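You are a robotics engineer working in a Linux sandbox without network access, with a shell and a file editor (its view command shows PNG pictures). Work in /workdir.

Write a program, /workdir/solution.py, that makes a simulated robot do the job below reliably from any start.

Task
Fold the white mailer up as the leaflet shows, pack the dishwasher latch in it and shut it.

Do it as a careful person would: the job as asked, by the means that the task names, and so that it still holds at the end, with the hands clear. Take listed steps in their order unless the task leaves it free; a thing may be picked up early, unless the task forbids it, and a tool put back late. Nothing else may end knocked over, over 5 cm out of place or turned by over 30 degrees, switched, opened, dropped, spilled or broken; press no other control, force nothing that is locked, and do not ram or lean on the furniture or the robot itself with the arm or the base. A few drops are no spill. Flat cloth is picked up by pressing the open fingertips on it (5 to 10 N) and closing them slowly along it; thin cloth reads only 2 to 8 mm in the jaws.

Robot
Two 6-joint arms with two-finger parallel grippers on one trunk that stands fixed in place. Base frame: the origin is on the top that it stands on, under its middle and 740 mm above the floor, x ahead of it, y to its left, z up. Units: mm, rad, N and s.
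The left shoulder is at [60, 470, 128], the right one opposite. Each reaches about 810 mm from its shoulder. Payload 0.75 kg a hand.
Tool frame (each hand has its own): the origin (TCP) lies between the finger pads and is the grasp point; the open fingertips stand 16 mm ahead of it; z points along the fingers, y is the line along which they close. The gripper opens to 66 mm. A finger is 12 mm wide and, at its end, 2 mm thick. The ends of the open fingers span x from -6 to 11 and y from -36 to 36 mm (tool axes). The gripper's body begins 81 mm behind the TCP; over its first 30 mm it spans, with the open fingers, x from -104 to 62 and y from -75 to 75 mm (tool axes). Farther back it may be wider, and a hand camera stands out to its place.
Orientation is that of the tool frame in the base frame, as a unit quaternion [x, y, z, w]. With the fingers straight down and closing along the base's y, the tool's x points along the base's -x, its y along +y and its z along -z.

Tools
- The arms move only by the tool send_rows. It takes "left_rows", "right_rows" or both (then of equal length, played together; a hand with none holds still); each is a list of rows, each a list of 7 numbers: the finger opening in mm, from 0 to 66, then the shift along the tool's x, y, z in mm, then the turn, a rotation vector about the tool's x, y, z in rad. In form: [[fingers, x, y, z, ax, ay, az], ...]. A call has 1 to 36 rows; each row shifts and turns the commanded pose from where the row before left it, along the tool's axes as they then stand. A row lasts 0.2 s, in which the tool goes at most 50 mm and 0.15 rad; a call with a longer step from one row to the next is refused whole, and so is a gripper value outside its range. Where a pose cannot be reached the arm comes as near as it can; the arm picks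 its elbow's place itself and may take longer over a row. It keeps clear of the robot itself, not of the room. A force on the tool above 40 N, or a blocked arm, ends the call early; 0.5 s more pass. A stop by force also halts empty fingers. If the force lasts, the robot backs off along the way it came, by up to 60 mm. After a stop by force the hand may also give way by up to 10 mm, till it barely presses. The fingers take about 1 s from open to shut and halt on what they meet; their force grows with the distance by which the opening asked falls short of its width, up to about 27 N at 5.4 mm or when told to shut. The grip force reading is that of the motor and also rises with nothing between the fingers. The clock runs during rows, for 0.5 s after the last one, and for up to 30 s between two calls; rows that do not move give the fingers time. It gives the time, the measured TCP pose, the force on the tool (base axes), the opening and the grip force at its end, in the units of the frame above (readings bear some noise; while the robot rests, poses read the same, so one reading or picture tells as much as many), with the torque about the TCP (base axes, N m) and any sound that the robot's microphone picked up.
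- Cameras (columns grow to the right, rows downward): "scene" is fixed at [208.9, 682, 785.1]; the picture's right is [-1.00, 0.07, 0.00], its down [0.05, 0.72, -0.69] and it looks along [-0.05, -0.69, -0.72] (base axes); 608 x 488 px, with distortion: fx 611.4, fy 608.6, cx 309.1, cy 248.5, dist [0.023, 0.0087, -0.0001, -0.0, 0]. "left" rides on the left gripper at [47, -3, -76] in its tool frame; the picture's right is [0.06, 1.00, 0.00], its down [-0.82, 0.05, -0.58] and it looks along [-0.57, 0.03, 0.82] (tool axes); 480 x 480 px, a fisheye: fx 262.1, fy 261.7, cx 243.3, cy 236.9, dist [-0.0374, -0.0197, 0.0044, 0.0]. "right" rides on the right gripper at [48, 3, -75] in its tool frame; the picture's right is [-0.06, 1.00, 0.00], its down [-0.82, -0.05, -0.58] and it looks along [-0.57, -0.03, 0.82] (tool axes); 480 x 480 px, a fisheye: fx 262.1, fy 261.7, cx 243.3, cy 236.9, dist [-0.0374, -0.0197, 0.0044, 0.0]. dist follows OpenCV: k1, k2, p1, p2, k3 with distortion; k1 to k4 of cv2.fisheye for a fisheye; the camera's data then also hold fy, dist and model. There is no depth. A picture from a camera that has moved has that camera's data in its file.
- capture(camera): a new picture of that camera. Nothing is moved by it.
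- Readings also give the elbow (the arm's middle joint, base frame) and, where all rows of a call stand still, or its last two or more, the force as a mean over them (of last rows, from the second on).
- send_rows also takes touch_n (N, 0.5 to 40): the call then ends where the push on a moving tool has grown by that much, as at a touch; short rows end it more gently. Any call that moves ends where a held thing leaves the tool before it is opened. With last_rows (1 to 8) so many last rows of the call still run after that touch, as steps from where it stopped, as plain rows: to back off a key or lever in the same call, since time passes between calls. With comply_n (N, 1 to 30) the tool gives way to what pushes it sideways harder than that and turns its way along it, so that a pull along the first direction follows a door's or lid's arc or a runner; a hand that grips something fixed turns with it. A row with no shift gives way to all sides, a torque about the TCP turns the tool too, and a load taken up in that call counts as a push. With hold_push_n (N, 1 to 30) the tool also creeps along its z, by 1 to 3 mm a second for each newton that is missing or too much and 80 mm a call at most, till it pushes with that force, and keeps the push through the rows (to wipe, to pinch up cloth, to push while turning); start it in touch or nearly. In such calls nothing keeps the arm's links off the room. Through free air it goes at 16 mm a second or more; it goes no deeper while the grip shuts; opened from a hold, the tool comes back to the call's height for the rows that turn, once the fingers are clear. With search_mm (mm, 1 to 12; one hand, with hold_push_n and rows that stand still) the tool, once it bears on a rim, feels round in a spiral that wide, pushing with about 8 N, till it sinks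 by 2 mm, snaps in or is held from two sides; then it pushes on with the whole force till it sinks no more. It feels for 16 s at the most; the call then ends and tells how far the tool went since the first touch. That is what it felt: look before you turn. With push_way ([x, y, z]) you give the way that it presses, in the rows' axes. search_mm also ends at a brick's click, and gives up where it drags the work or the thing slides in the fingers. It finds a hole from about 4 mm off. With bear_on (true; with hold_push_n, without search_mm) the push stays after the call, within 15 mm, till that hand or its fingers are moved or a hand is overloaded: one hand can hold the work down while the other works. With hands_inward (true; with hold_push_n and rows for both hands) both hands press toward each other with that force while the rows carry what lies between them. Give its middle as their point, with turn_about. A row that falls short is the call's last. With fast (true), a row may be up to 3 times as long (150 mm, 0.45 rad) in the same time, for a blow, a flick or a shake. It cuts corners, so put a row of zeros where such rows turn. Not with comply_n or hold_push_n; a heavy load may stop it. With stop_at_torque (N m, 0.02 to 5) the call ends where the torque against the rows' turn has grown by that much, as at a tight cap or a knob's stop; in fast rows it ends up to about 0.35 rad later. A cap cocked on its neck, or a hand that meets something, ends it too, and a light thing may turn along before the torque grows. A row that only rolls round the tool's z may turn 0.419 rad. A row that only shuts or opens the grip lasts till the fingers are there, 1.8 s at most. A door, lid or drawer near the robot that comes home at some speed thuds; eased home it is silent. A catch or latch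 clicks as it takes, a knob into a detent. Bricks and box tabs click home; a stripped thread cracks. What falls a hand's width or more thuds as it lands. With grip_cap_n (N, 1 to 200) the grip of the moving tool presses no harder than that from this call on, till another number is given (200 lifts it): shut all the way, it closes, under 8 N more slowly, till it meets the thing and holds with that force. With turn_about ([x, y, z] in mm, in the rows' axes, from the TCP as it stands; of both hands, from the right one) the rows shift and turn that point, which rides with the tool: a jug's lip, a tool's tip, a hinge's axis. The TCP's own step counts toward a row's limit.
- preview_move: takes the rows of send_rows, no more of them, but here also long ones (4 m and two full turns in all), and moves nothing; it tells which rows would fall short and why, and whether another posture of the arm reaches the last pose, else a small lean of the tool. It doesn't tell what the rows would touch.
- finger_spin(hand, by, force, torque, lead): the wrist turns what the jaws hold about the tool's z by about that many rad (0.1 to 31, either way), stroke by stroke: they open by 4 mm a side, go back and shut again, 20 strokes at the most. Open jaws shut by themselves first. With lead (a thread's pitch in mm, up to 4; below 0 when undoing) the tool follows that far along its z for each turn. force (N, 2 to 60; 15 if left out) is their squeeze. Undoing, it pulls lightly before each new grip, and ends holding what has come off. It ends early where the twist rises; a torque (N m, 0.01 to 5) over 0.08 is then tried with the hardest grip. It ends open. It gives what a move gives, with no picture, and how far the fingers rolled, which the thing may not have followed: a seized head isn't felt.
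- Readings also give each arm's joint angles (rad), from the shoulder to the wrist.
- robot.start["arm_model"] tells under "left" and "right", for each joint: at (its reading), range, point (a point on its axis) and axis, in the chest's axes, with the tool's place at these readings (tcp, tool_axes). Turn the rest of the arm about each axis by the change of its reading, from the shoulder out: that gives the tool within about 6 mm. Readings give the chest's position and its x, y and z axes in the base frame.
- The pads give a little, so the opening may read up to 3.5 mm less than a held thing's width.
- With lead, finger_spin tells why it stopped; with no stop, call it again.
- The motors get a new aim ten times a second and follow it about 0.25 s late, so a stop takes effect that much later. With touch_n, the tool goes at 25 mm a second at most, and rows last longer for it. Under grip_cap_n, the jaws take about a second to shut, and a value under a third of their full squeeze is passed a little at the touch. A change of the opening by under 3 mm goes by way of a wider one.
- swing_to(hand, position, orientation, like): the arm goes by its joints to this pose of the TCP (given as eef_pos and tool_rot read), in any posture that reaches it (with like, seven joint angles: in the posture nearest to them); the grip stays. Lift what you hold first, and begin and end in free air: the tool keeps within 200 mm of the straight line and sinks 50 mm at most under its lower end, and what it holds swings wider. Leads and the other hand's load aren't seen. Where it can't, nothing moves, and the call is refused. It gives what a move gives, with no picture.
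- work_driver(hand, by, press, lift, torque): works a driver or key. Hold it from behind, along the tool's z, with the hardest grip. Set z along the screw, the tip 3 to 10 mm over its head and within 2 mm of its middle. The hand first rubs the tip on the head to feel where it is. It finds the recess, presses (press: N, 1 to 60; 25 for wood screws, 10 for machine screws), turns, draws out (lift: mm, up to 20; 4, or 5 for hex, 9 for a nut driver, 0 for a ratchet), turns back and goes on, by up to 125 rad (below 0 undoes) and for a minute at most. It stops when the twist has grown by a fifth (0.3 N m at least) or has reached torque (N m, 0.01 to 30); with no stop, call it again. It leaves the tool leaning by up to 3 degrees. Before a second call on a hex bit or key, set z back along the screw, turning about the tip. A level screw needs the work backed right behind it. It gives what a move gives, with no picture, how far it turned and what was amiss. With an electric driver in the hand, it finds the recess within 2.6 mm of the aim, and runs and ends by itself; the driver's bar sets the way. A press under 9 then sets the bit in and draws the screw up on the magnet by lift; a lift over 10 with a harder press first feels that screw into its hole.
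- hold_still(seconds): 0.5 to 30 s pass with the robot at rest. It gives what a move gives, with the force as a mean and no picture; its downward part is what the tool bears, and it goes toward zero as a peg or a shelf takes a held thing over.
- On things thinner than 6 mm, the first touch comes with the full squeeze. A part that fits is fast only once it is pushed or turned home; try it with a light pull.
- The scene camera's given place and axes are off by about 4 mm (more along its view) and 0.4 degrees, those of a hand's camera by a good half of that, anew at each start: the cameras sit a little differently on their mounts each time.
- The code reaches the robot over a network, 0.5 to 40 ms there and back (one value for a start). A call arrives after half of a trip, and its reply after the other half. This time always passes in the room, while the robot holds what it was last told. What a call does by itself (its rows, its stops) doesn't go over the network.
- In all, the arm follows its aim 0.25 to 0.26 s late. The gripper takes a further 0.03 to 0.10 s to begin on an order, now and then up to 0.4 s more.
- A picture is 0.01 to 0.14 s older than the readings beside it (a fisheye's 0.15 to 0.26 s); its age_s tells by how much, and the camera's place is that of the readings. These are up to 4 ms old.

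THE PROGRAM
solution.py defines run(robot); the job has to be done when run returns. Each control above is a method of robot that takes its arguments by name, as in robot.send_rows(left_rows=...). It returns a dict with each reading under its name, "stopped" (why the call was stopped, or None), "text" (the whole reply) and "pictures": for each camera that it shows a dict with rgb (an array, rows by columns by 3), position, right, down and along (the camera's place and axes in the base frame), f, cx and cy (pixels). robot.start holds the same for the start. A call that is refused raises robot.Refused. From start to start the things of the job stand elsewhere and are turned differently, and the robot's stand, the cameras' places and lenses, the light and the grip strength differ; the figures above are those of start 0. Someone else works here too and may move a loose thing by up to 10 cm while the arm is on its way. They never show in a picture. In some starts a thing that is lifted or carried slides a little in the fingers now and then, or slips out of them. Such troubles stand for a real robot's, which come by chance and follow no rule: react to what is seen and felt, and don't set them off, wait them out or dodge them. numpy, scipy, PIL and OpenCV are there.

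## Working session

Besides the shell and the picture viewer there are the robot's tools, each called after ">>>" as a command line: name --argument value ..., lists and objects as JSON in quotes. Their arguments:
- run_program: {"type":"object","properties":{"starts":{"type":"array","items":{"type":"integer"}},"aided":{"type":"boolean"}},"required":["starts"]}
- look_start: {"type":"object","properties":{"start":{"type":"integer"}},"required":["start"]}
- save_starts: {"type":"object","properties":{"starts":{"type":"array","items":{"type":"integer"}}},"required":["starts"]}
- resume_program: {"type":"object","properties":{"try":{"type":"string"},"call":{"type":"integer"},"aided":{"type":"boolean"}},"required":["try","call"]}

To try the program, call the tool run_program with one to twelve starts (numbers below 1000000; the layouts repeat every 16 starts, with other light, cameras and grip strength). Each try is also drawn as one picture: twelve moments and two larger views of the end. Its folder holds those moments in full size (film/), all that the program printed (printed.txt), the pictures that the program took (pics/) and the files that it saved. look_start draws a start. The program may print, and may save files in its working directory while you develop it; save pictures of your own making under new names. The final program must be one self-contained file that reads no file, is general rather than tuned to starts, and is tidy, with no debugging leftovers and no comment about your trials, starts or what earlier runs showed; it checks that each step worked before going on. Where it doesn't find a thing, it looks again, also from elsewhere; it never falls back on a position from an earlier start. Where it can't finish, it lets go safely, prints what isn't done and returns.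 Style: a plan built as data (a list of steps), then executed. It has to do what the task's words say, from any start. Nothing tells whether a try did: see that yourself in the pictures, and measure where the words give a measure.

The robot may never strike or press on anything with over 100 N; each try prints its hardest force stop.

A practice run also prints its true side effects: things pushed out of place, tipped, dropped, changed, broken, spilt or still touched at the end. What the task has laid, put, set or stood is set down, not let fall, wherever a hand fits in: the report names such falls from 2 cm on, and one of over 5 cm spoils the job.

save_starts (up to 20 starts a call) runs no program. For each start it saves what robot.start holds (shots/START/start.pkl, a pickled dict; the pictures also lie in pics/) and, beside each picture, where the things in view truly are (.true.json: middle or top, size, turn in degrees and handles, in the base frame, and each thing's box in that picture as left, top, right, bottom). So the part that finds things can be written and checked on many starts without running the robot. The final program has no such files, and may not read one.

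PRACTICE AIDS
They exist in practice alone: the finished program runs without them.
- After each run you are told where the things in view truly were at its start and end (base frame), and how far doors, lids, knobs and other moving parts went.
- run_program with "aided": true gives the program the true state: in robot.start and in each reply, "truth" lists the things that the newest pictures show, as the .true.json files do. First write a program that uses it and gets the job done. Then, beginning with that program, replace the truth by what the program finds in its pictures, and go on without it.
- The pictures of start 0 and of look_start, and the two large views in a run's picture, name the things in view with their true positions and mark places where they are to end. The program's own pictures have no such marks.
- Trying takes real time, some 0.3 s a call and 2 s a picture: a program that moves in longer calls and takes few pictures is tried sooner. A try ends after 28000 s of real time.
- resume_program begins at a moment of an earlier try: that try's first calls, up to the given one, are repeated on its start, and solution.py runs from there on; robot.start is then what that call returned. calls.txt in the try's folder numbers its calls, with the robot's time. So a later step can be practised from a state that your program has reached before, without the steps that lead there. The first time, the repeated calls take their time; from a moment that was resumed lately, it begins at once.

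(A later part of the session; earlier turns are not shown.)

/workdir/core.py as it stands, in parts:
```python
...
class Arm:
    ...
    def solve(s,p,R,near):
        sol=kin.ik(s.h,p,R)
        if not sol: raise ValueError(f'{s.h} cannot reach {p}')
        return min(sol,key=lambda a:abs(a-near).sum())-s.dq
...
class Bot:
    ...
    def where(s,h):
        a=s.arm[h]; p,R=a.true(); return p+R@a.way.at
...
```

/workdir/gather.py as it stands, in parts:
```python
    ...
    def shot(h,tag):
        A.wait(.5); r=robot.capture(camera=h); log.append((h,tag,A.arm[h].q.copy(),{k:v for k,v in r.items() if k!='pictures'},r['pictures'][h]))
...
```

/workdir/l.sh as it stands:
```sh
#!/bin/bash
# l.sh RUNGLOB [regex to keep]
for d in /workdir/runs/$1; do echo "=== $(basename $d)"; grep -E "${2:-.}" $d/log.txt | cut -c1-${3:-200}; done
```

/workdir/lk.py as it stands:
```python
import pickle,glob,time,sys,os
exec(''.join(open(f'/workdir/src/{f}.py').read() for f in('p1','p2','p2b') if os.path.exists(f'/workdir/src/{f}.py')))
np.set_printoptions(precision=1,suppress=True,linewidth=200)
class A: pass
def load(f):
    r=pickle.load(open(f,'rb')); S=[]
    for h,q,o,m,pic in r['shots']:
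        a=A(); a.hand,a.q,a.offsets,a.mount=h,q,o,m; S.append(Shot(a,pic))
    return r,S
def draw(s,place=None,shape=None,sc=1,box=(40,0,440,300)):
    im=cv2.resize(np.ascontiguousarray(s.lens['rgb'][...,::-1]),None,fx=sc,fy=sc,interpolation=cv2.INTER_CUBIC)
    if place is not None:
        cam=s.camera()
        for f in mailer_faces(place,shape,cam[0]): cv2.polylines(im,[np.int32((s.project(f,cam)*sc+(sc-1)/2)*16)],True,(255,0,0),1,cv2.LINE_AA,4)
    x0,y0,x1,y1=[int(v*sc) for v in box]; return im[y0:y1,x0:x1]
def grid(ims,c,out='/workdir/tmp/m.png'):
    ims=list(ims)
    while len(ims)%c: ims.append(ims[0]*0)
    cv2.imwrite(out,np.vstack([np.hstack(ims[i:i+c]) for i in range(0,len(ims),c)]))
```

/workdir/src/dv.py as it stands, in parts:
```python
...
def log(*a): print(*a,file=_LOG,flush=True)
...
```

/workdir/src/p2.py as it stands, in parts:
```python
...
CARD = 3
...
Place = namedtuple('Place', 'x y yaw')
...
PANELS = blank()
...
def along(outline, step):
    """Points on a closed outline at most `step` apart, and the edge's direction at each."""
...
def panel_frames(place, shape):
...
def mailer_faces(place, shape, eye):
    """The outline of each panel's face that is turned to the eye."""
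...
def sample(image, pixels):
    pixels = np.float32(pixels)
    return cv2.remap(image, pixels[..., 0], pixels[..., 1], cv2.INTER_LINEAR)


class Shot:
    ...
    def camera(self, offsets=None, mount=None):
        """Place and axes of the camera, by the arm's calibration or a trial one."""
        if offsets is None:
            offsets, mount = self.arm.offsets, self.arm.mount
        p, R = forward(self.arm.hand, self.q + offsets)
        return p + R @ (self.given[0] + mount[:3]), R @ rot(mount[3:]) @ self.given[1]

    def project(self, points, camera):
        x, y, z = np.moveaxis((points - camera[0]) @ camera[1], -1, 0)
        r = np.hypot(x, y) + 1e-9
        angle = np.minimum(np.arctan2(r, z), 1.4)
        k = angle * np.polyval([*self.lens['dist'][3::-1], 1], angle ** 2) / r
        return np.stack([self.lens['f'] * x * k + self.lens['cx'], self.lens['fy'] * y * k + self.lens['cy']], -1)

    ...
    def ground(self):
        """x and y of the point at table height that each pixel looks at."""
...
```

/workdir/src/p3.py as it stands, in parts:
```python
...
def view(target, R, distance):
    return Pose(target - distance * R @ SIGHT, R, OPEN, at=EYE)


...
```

View /workdir/tmp/m.png

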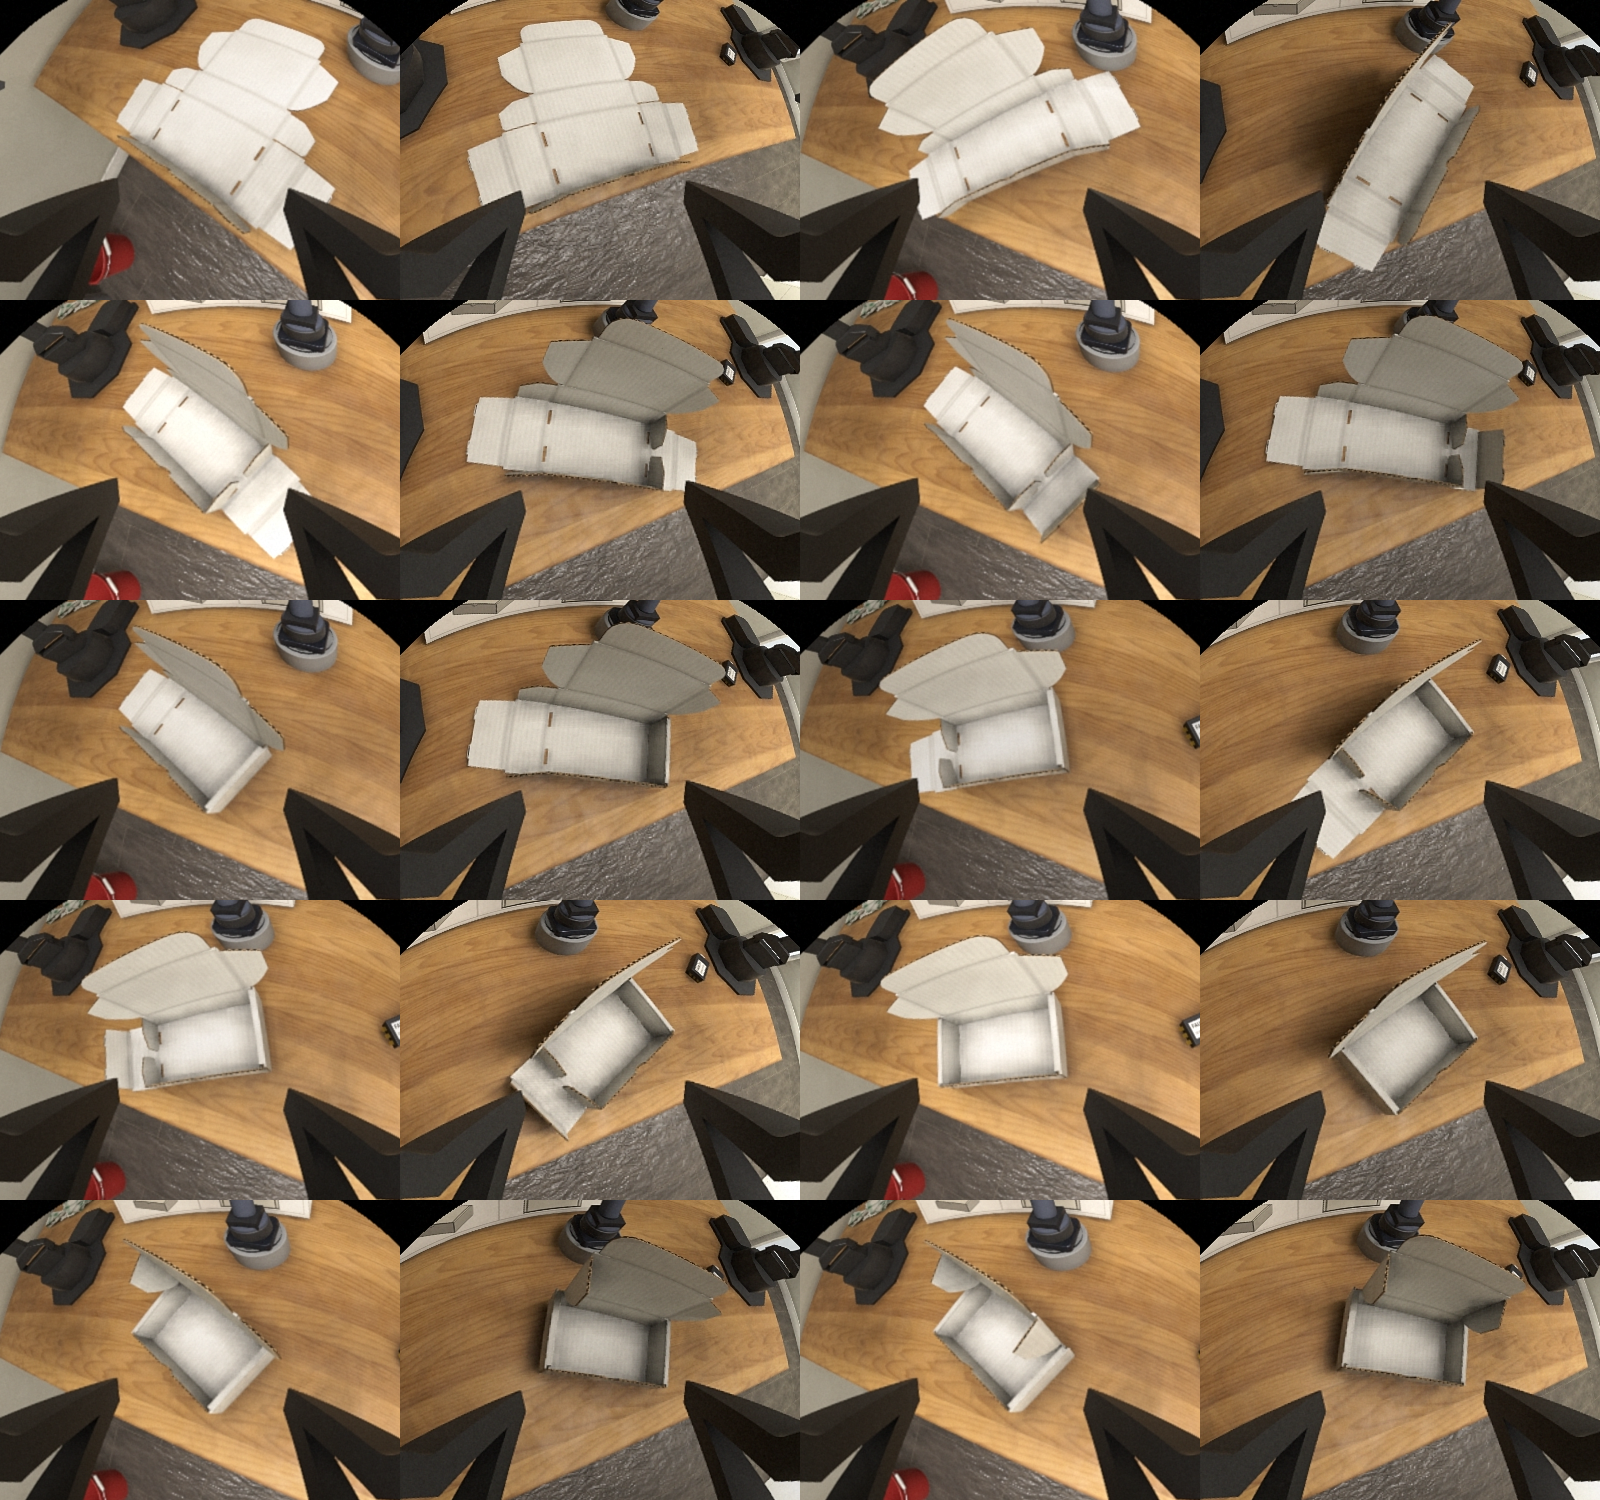

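```bash
cd /workdir; cat > src/p2b.py <<'E'


# ---------------------------------------------------------------- following the folded mailer
# A state is the mailer's place followed by the angles of HINGES.

HINGES = list(PANELS)[1:]


def panel_map():
    """The number of the panel at each square millimetre of the flat blank, whose middle is at (300, 300)."""
    numbers = np.full((600, 600), 255, np.uint8)
    for number, panel in enumerate(PANELS.values()):
        cv2.fillPoly(numbers, [np.int32((panel.outline[:, ::-1] + 300) * 16)], number, shift=4)
    return numbers


def panel_edges():
    """Points on the panels' outlines, their outward normals, their panels, and the panels joined there."""
    rows = []
    for number, panel in enumerate(PANELS.values()):
        for p, t in zip(*along(panel.outline, 6)):
            p, n = p + t, np.array([t[1], -t[0]])
            rows.append([*p, CARD / 2, *n, 0, number, PANEL_MAP[tuple(np.int32(p + 1.5 * n + 300.5))]])
    rows = np.array(rows)
    return rows[:, :3], rows[:, 3:6], np.int32(rows[:, 6]), np.int32(rows[:, 7])


def lineage(name):
    return [] if name is None else [name] + lineage(PANELS[name].parent)


PANEL_MAP = panel_map()
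OUTLINE, OUTWARD, OWNER, NEIGHBOUR = panel_edges()
TURNS_WITH = np.array([[hinge in lineage(name) for hinge in HINGES] for name in PANELS])


def split(state):
    return Place(*state[:3]), dict(zip(HINGES, state[3:]))


class Silhouette:
    """A picture prepared for comparing with states of the mailer."""

    def __init__(self, shot, edge):
        self.shot, self.camera = shot, shot.camera()
        x, y = shot.ground()
        self.grey = (1 - shot.wood) * np.clip((shot.light - 0.17) / 0.08, 0, 1)
        bright = np.clip((shot.light - 0.5) / 0.1, 0, 1)
        # Only against the bare table is everything pale surely the mailer.
        table = (x > -50) & (x < edge - 4) & (abs(y) < 560) & (np.hypot(x, y) > 60)
        self.evidence = np.float32(shot.free * np.where(table, 2 * self.grey - 1, np.where(
            x > 100, 0.5 * bright * self.grey - shot.wood, self.grey - 1)))
        self.brightness = np.log(shot.blue + 25)

    def overlap(self, state):
        """The evidence within the mailer's outline."""
        mask = np.zeros(self.evidence.shape, np.uint8)
        for face in mailer_faces(*split(state), self.camera[0]):
            cv2.fillPoly(mask, [np.int32(self.shot.project(face, self.camera) * 16)], 1, shift=4)
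        return self.evidence[mask > 0].sum()

    def edges(self, state, reach):
        """For each edge point in sight: how strong the best edge near it is, how many pixels off it lies,
        and how the point moves toward it with the state."""
        frames = list(panel_frames(*split(state)).values())[1:]
        origins, axes = (np.array(part) for part in zip(*frames))
        eye = np.einsum('kji,kj->ki', axes, self.camera[0] - origins)

        def first_hit(points):
            """The share of the way from the eye to each point at which each panel is met."""
            rays = np.einsum('kji,nj->kni', axes, points - self.camera[0], optimize=True)
            share = (CARD / 2 - eye[:, 2:]) / (rays[..., 2] + 1e-9)
            cell = np.int32(np.clip(eye[:, None, :2] + share[..., None] * rays[..., :2] + 300.5, 0, 599))
            return np.where(PANEL_MAP[cell[..., 0], cell[..., 1]] == np.arange(len(axes))[:, None], share, np.inf).min(0)

        facing = axes[:, :, 2] * np.sign(eye[:, 2:] - CARD / 2)
        points = origins[OWNER] + np.einsum('nij,nj->ni', axes[OWNER], OUTLINE) + facing[OWNER] * CARD / 2
        outward = np.einsum('nij,nj->ni', axes[OWNER], OUTWARD)
        pixels = self.shot.project(points, self.camera)
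        slopes = np.stack([self.shot.project(points + d, self.camera) - pixels for d in np.eye(3)], -1)
        t = np.einsum('nij,nj->ni', slopes, np.cross(outward, axes[OWNER, :, 2]))
        normal = np.stack([-t[:, 1], t[:, 0]], 1) / (np.linalg.norm(t, axis=1)[:, None] + 1e-9)
        across = np.einsum('ni,nij->nj', normal, slopes)
        sign = np.sign((across * outward).sum(1))[:, None]
        normal, across = normal * sign, across * sign
        bent = (NEIGHBOUR == 255) | (abs((facing[OWNER] * facing[NEIGHBOUR % 255]).sum(1)) < 0.87)
        seen = bent & (first_hit(points) > 0.99) & (sample(self.shot.free, pixels[None])[0] > 0.9)
        beyond = across / (across ** 2).sum(1)[:, None]
        rim = np.isinf(first_hit(points + 3 * beyond))
        thick = np.isfinite(first_hit(points - 3 * beyond))
        keep = seen & (thick | ~rim)
        points, pixels, normal, across, rim, t = (a[keep] for a in (points, pixels, normal, across, rim, t))

        offsets = np.arange(-reach - 2, reach + 2.1, 0.5)
        line = pixels[:, None] + normal[:, None] * offsets[:, None]
        grey, brightness, free = (sample(image, line) for image in (self.grey, self.brightness, self.shot.free))
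        step = (brightness[:, :-6] - brightness[:, 6:]) / 0.3
        step = np.where(rim[:, None], 0.6 * (grey[:, :-6] - grey[:, 6:]) + 0.4 * np.tanh(step), 0.6 * np.tanh(abs(step)))
        step = step * (free[:, :-6] * free[:, 6:] > 0.9)
        offsets = offsets[3:-3]
        best = (step * np.exp(-0.5 * (offsets / reach) ** 2)).argmax(1)
        near = np.maximum(step - 0.8 * step[np.arange(len(best)), best][:, None], 0) * (abs(offsets - offsets[best, None]) < 2.1)
        offset = (near @ offsets) / (near.sum(1) + 1e-9)
        strength = np.maximum(step[np.arange(len(best)), best], 0)

        pivots = origins[1:] + np.einsum('kij,kj->ki', axes[1:], [PANELS[name].hinge for name in HINGES])
        spins = np.einsum('kij,kj->ki', axes[1:], [PANELS[name].axis for name in HINGES])
        moment = np.cross(points, across)
        turning = moment @ spins.T - across @ np.cross(spins, pivots).T
        J = np.c_[across[:, :2], np.radians(np.cross(points - origins[0], across)[:, 2]),
                  np.radians(turning) * TURNS_WITH[OWNER[keep]]]
        return strength, offset, J, np.linalg.norm(t, axis=1), rim


def fit_state(views, guess, spread, reaches):
    state = guess
    for reach in reaches:
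        strength, offset, J, length, _ = (np.concatenate(part) for part in zip(*(v.edges(state, reach) for v in views)))
        step = np.zeros(len(state))
        for n in range(5):
            weight = strength ** 2 * length / (1 + ((offset - J @ step) / (0.5 * reach * 0.75 ** n + 0.4)) ** 2) ** 1.5
            stiffness = 4 / spread ** 2
            step = np.linalg.solve(J.T @ (J * weight[:, None]) + np.diag(stiffness),
                                   J.T @ (weight * offset) + stiffness * (guess - state))
        state = state + step
    return state


def judge(views, state):
    """A score for comparing states, and the share of the mailer's outline that the pictures bear out."""
    strength, offset, _, length, rim = (np.concatenate(part) for part in zip(*(v.edges(state, 1.5) for v in views)))
    support = strength * np.exp(-0.5 * (offset / 1.5) ** 2)
    return (sum(view.overlap(state) for view in views) + 40 * (support - np.where(rim, 0.4, 0.2)) @ length,
            (support > 0.4)[rim].mean() if rim.sum() > 30 else 0)


def track(shots, edge, place, expected, before):
    """The mailer's place and shape, near the one expected or the one before; None if it is not seen."""
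    views = [Silhouette(shot, edge) for shot in shots]
    expected, before = (np.array([*place, *(shape.get(name, 0) for name in HINGES)]) for shape in (expected, before))
    folding = abs(expected - before) > 0.01
    spread = np.where(folding, 25, np.where(abs(before) > 15, 6, 2.5))
    spread[:3] = 20, 20, 10

    def best(guesses, reaches):
        return max((fit_state(views, guess, spread, reaches) for guess in guesses), key=lambda s: judge(views, s)[0])

    def settle(starts):
        shares = (1, 0.5, 0) if folding.any() else (1,)
        state = best([np.r_[start, (before + (expected - before) * share)[3:]] for start in starts for share in shares],
                     (12, 8, 5, 3, 2))
        for i in np.flatnonzero(folding):
            trials = [np.r_[state[:i], angle, state[i + 1:]] for angle in (state[i], *range(0, 141, 7))]
            state = max(trials, key=lambda trial: judge(views, trial)[0])
        return fit_state(views, np.where(folding, state, np.r_[state[:3], before[3:]]), spread, (4, 3, 2, 2))

    state = settle([place])
    if judge(views, state)[1] < 0.75:
        shifts = np.mgrid[-150:151:20, -150:151:20, -20:21:20].reshape(3, -1).T
        starts = sorted(place + shifts, key=lambda start: -sum(v.overlap(np.r_[start, expected[3:]]) for v in views))
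        state = max(state, settle(starts[:3]), key=lambda s: judge(views, s)[0])
    track.quality = judge(views, state)
    return split(state) if judge(views, state)[1] > 0.6 else None
E
cat > t16.py <<'E'
from lk import *
def ab(k): return ''.join(w[0] for w in k.rstrip('+-').split()).upper()+k[len(k.rstrip('+-')):] if k!='tuck' else 'Tk'
F=sorted(glob.glob(sys.argv[1]+'/look*.pkl')); show=[int(a) for a in sys.argv[2:]]; ims=[]; last=None
for f in F:
    r,S=load(f)
    if last!=os.path.dirname(f): last=os.path.dirname(f); print('==',last)
    if show and r['call'] not in show: continue
    t0=time.time(); g=track(S,r['edge'],Place(*r['place']),*r['guesses']); tp,ts=r['true']
    print(r['call'],r['title'][:22].ljust(22),'%.2f'%track.quality[1],'%.1fs'%(time.time()-t0),end=' ')
    if g: print(np.subtract(g[0],tp),' '.join(f'{ab(k)}{v:.0f}/{ts[k]:.0f}' for k,v in g[1].items() if k in ts and(abs(v-ts[k])>4 or r['guesses'][0].get(k,0)!=r['guesses'][1].get(k,0))))
    else: print('NONE')
    if show: ims+=[draw(s,*(g or (Place(*tp),ts)),sc=2,box=(80,0,420,270)) for s in S]
if show: grid(ims,2)
E
python3 t16.py runs/066_start9
```

```text
== runs/066_start9
95 slide the blank to the 0.79 0.2s [-3.8  2.1 -0. ] 
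150 fold the front wall up 0.95 0.6s [-2.9  1.1 -0.2] F85/86 FE+-0/-9 FE--0/-9
165 turn the lid to the ri 0.94 0.2s [-2.3  2.6  0.4] 
196 fold the back wall up  0.90 0.6s [-2.5  2.2  0.1] B82/82
211 turn the left side to  0.88 0.2s [-2.3  1.1 -0.2] 
236 fold the left ears in  0.95 0.9s [-1.   0.8 -0.2] FE+95/94 BE+91/90
263 crease the left wall   0.87 0.9s [-2.5  0.4 -0.4] O+18/17 T+58/59
293 roll the left wall ove 0.83 1.1s [-2.3  1.4  0.1] O+88/90 T+100/80 I+63/99
308 turn the right side to 0.90 0.2s [-2.1  1.5 -0.2] 
333 fold the right ears in 0.87 0.9s [-1.3  1.8 -0. ] FE-81/76 BE-94/91
362 crease the right wall  0.89 0.9s [-1.9  1.1 -0.2] FE-75/81 O-19/16 T-56/60
390 roll the right wall ov 0.80 1.2s [-1.5  1.7  0. ] FE-81/90 O-84/90 T-76/80 I-99/99
410 fold the right wing in 0.79 0.6s [-1.7  2.2 -0.1] W-93/97
427 turn the left side to  0.71 2.1s [-2.   1.2  0.5] 
447 fold the left wing in  0.73 3.0s [-2.5  2.3  0.7] W+94/92
```

```bash
cd /workdir; python3 - <<'E'
from lk import *
ims=[]
for c in (427,):
    r,S=load(f'runs/066_start9/look{c}.pkl'); g=track(S,r['edge'],Place(*r['place']),*r['guesses'])
    for s in S:
        ims.append(draw(s,*g,sc=3,box=(110,10,350,230)))
    for s in S:
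        v=Silhouette(s,r['edge']); e=cv2.resize(np.uint8((v.evidence+1)*127),None,fx=3,fy=3,interpolation=cv2.INTER_NEAREST)[30:690,330:1050]; ims.append(cv2.merge([e]*3))
grid(ims,2)
E
```

```text
(no output)
```

View /workdir/tmp/m.png

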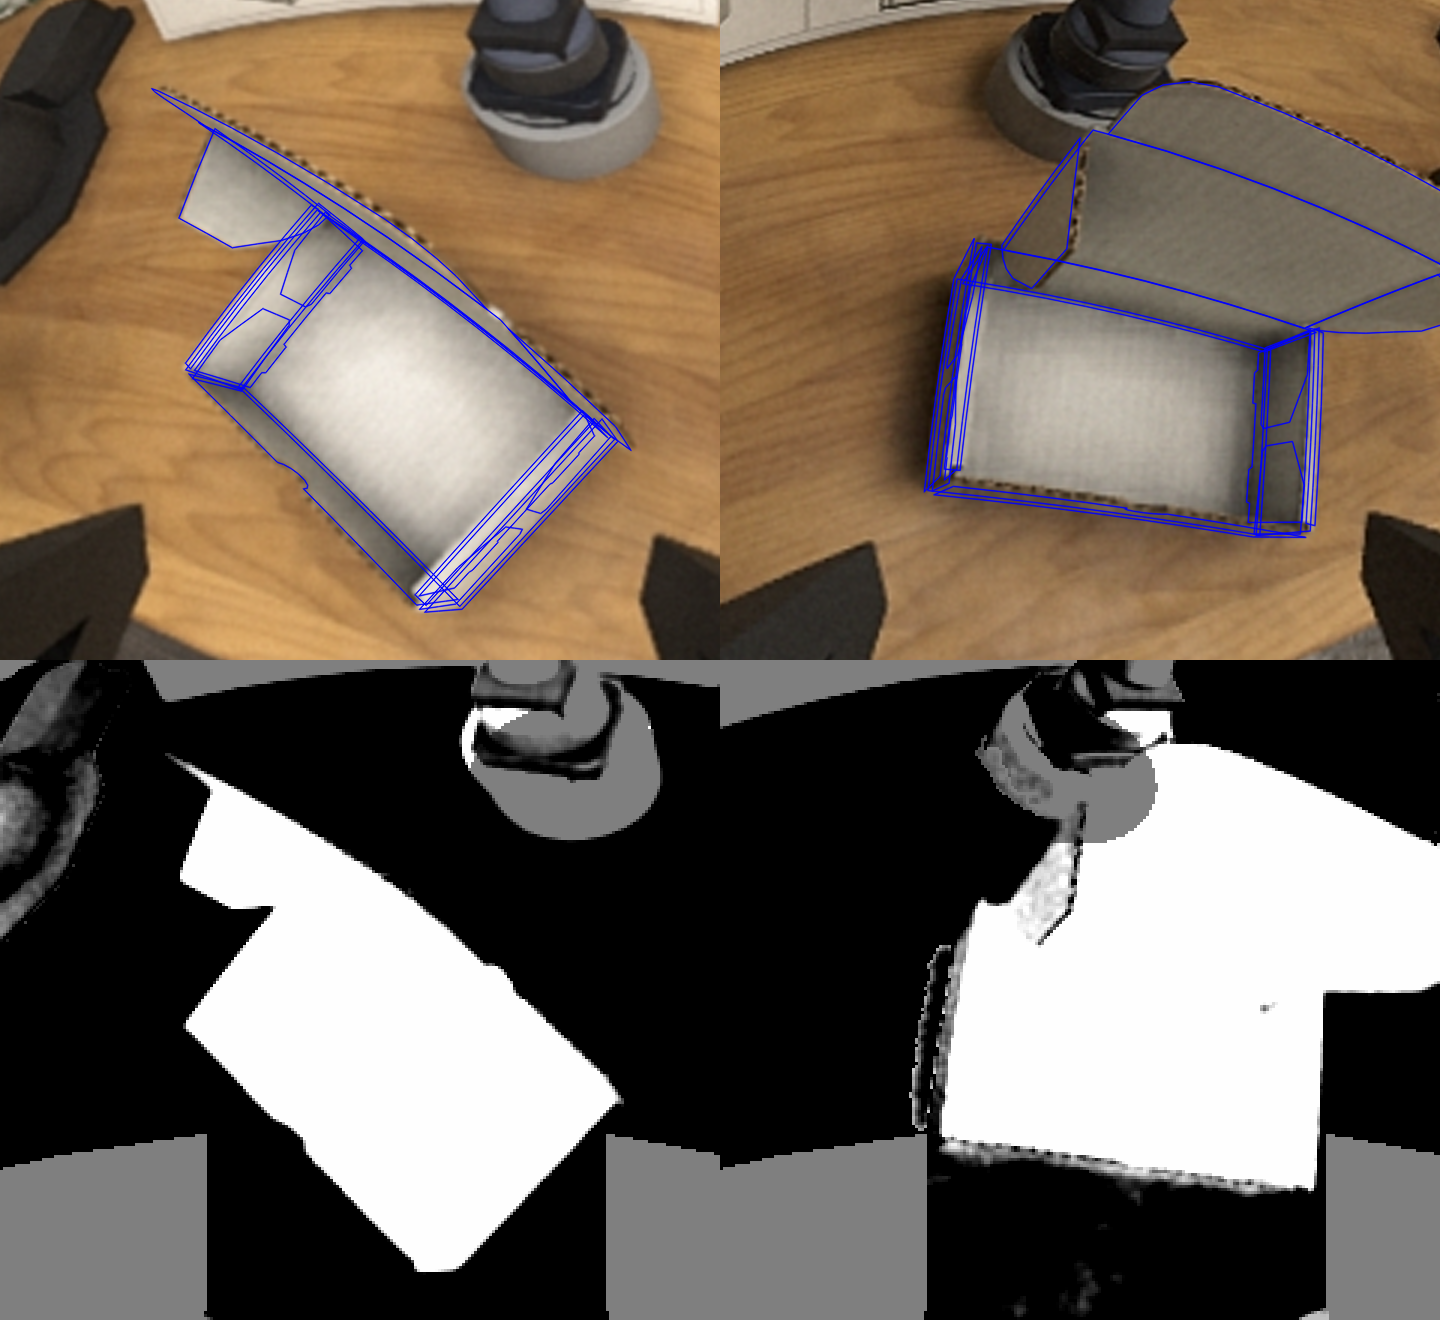

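```bash
cd /workdir; ./l.sh 066_start9 . 250 | awk '/^-- 9 /{p=1} /^-- 12 /{p=0} /^-- 14 /{p=1} /^-- 15 /{p=0} p' | sed -E 's/ FE--9| W-[0-9]//g; s/^ +//' | cut -c1-125
```

```text
-- 9 crease the left wall, after call 236 
go 240 f(-0 -1 0)g40.0 n(-1 0 0)g65.9 (217 -113 -25) F79 FE+94 B82 BE+90
go 241 f(-0 -1 -2)g1.9 (217 -113 -25) F79 FE+94 B82 BE+90
go 242 f(-0 0 -0)g1.9 (217 -112 -25) t8 F82 FE+94 B81 BE+90
go 243 n(0 -1 -0)g65.9 (218 -113 -25) t8 F82 FE+94 B81 BE+90
go 244 f(1 -0 0)g1.9 (219 -112 -25) t1 F87 FE+94 B80 I+4 T+4 O+9 BE+90
go 245 f(-0 0 0)g39.7 (218 -113 -25) t3 F86 FE+94 B80 O+3 BE+90
go 248 f(-0 -2 -0)g0.0 (218 -114 -25) t3 F86 FE+94 B80 O+3 BE+90
go 249 f(-0 -2 1)g0.0 (218 -113 -25) F86 FE+94 B80 I+4 T+5 O+10 BE+90
go 250 n(0 2 -0)g35.8 (218 -113 -25) F86 FE+94 B80 I+5 T+6 O+15 BE+90
go 251 n(1 3 -3)g2.2 (218 -113 -25) F86 FE+94 B80 I+4 T+15 O+21 BE+90
go 252 n(1 -2 3)g2.2 (218 -113 -25) F86 FE+94 B80 I+4 T+101 O+8 BE+90
go 254 n(1 1 -1)g2.2 (218 -114 -25) F86 FE+94 B80 T+67 O+29 BE+90
go 255 n(1 -1 -1)g35.8 (218 -114 -25) F86 FE+94 B80 T+59 O+18 BE+90
go 256 f(-0 0 0)g0.0 (217 -114 -25) F86 FE+94 B80 T+59 O+17 BE+90
saw nothing 263
true (217 -114 -25) F86 FE+94 B80 T+59 O+17 BE+90 err 
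-- 10 roll the left wall over, after call 263 
go 267 f(-1 -2 -2)g0.0 (217 -114 -25) F86 FE+94 B80 T+59 O+17 BE+90
go 268 f(-2 -1 1)g0.0 (217 -113 -25) F86 FE+94 B80 T+58 O+17 BE+90
go 269 n(-1 -1 -1)g65.6 (217 -113 -25) F86 FE+94 B80 T+58 O+17 BE+90
go 270 n(2 3 0)g65.9 (216 -113 -25) F86 FE+94 B80 T+58 O+83 BE+90
STOP 271 stopped in row 9 (left hand): the held thing left the tool; the commanded pose is now the measured one
STOP 275 stopped in row 3 (left hand): the held thing left the tool; the commanded pose is now the measured one
go 279 n(-1 1 -4)g41.3 (216 -113 -25) F86 FE+92 B82 I+58 T+73 O+86 BE+89
go 280 f(0 1 0)g0.0 (216 -112 -25) F86 FE+91 B83 I+53 T+82 O+87 BE+89
go 281 n(0 -4 1)g8.3 (215 -117 -26) F86 FE+90 B84 I+109 T+71 O+90 BE+90
go 283 n(1 0 -0)g23.7 (215 -116 -25) F86 FE+90 B84 I+101 T+78 O+90 BE+89
go 284 n(1 1 1)g0.0 (215 -116 -25) F86 FE+90 B84 I+101 T+78 O+90 BE+89
go 285 n(1 5 -1)g0.0 (215 -116 -25) t3 F86 FE+89 B83 I+99 T+80 O+90 BE+89
go 286 n(1 2 -3)g0.0 (218 -115 -24) F86 FE+90 B83 I+99 T+80 O+90 BE+89
saw nothing 293
true (218 -115 -24) F86 FE+90 B83 I+99 T+80 O+90 BE+89 err 
-- 11 turn the right side to the hands, after call 293 
go 297 n(-1 -2 0)g38.1 (218 -115 -24) F86 FE+90 B83 I+99 T+80 O+90 BE+89
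heard 298 click, click
go 298 n(-1 -1 -2)g8.3 (217 -115 -24) F86 FE+90 B83 I+100 T+80 O+90 BE+90
go 299 n(-1 -1 -3)g8.3 (217 -114 -24) F86 FE+90 B83 I+100 T+80 O+90 BE+90
go 301 n(0 1 -0)g8.3 (226 -4 25) F86 FE+90 B83 I+100 T+80 O+90 BE+90
go 302 n(-1 -0 -0)g37.8 (226 -4 25) F86 FE+89 B83 I+98 T+81 O+90 BE+89
saw nothing 308
true (226 -4 25) F86 FE+89 B83 I+98 T+81 O+90 BE+89 err 
-- 14 roll the right wall over, after call 362 
go 367 f(-1 -0 0)g0.0 (224 1 25) FE-81 O-16 F86 T-60 BE-91 FE+90 B88 I+98 T+81 O+90 BE+90
go 368 f(-1 -1 1)g0.0 (224 0 25) FE-81 O-16 F86 T-60 BE-91 FE+90 B88 I+98 T+81 O+90 BE+90
go 369 n(-2 0 -1)g65.9 (224 0 25) FE-81 O-16 F86 T-60 BE-91 FE+90 B88 I+98 T+81 O+90 BE+90
go 370 n(2 2 -0)g65.9 (224 0 25) FE-89 O-85 F86 T-60 BE-91 FE+90 B88 I+98 T+81 O+90 BE+90
STOP 371 stopped in row 9 (right hand): the held thing left the tool; the commanded pose is now the measured one
go 375 n(-1 1 -2)g41.3 (224 1 25) FE-89 O-86 F87 T-89 I-36 BE-90 FE+90 B88 I+98 T+81 O+90 BE+90
go 376 f(-1 -0 -1)g0.0 (224 1 25) FE-89 O-86 F87 T-89 I-37 BE-89 FE+90 B88 I+98 T+81 O+90 BE+90
go 377 n(-1 -5 1)g8.3 (221 6 25) t1 FE-90 O-90 F87 T-74 I-106 BE-90 FE+90 B88 I+98 T+81 O+90 BE+90
heard 379 click, click
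go 379 n(-1 1 -1)g23.7 (222 4 25) FE-90 O-90 F87 T-80 I-99 BE-90 FE+90 B88 I+98 T+81 O+90 BE+90
go 380 n(1 1 1)g0.0 (222 4 25) FE-90 O-90 F87 T-80 I-99 BE-90 FE+90 B88 I+98 T+81 O+90 BE+90
go 381 n(0 6 -1)g0.0 (222 4 25) t5 FE-90 O-90 F87 T-80 I-99 BE-90 FE+90 B88 I+98 T+81 O+90 BE+90
go 382 n(3 4 0)g0.0 (227 2 22) FE-90 O-90 F87 T-80 I-99 BE-90 FE+90 B88 I+98 T+81 O+90 BE+90
saw nothing 390
true (227 2 22) FE-90 O-90 F87 T-80 I-99 BE-90 FE+90 B88 I+98 T+81 O+90 BE+90 err 
```

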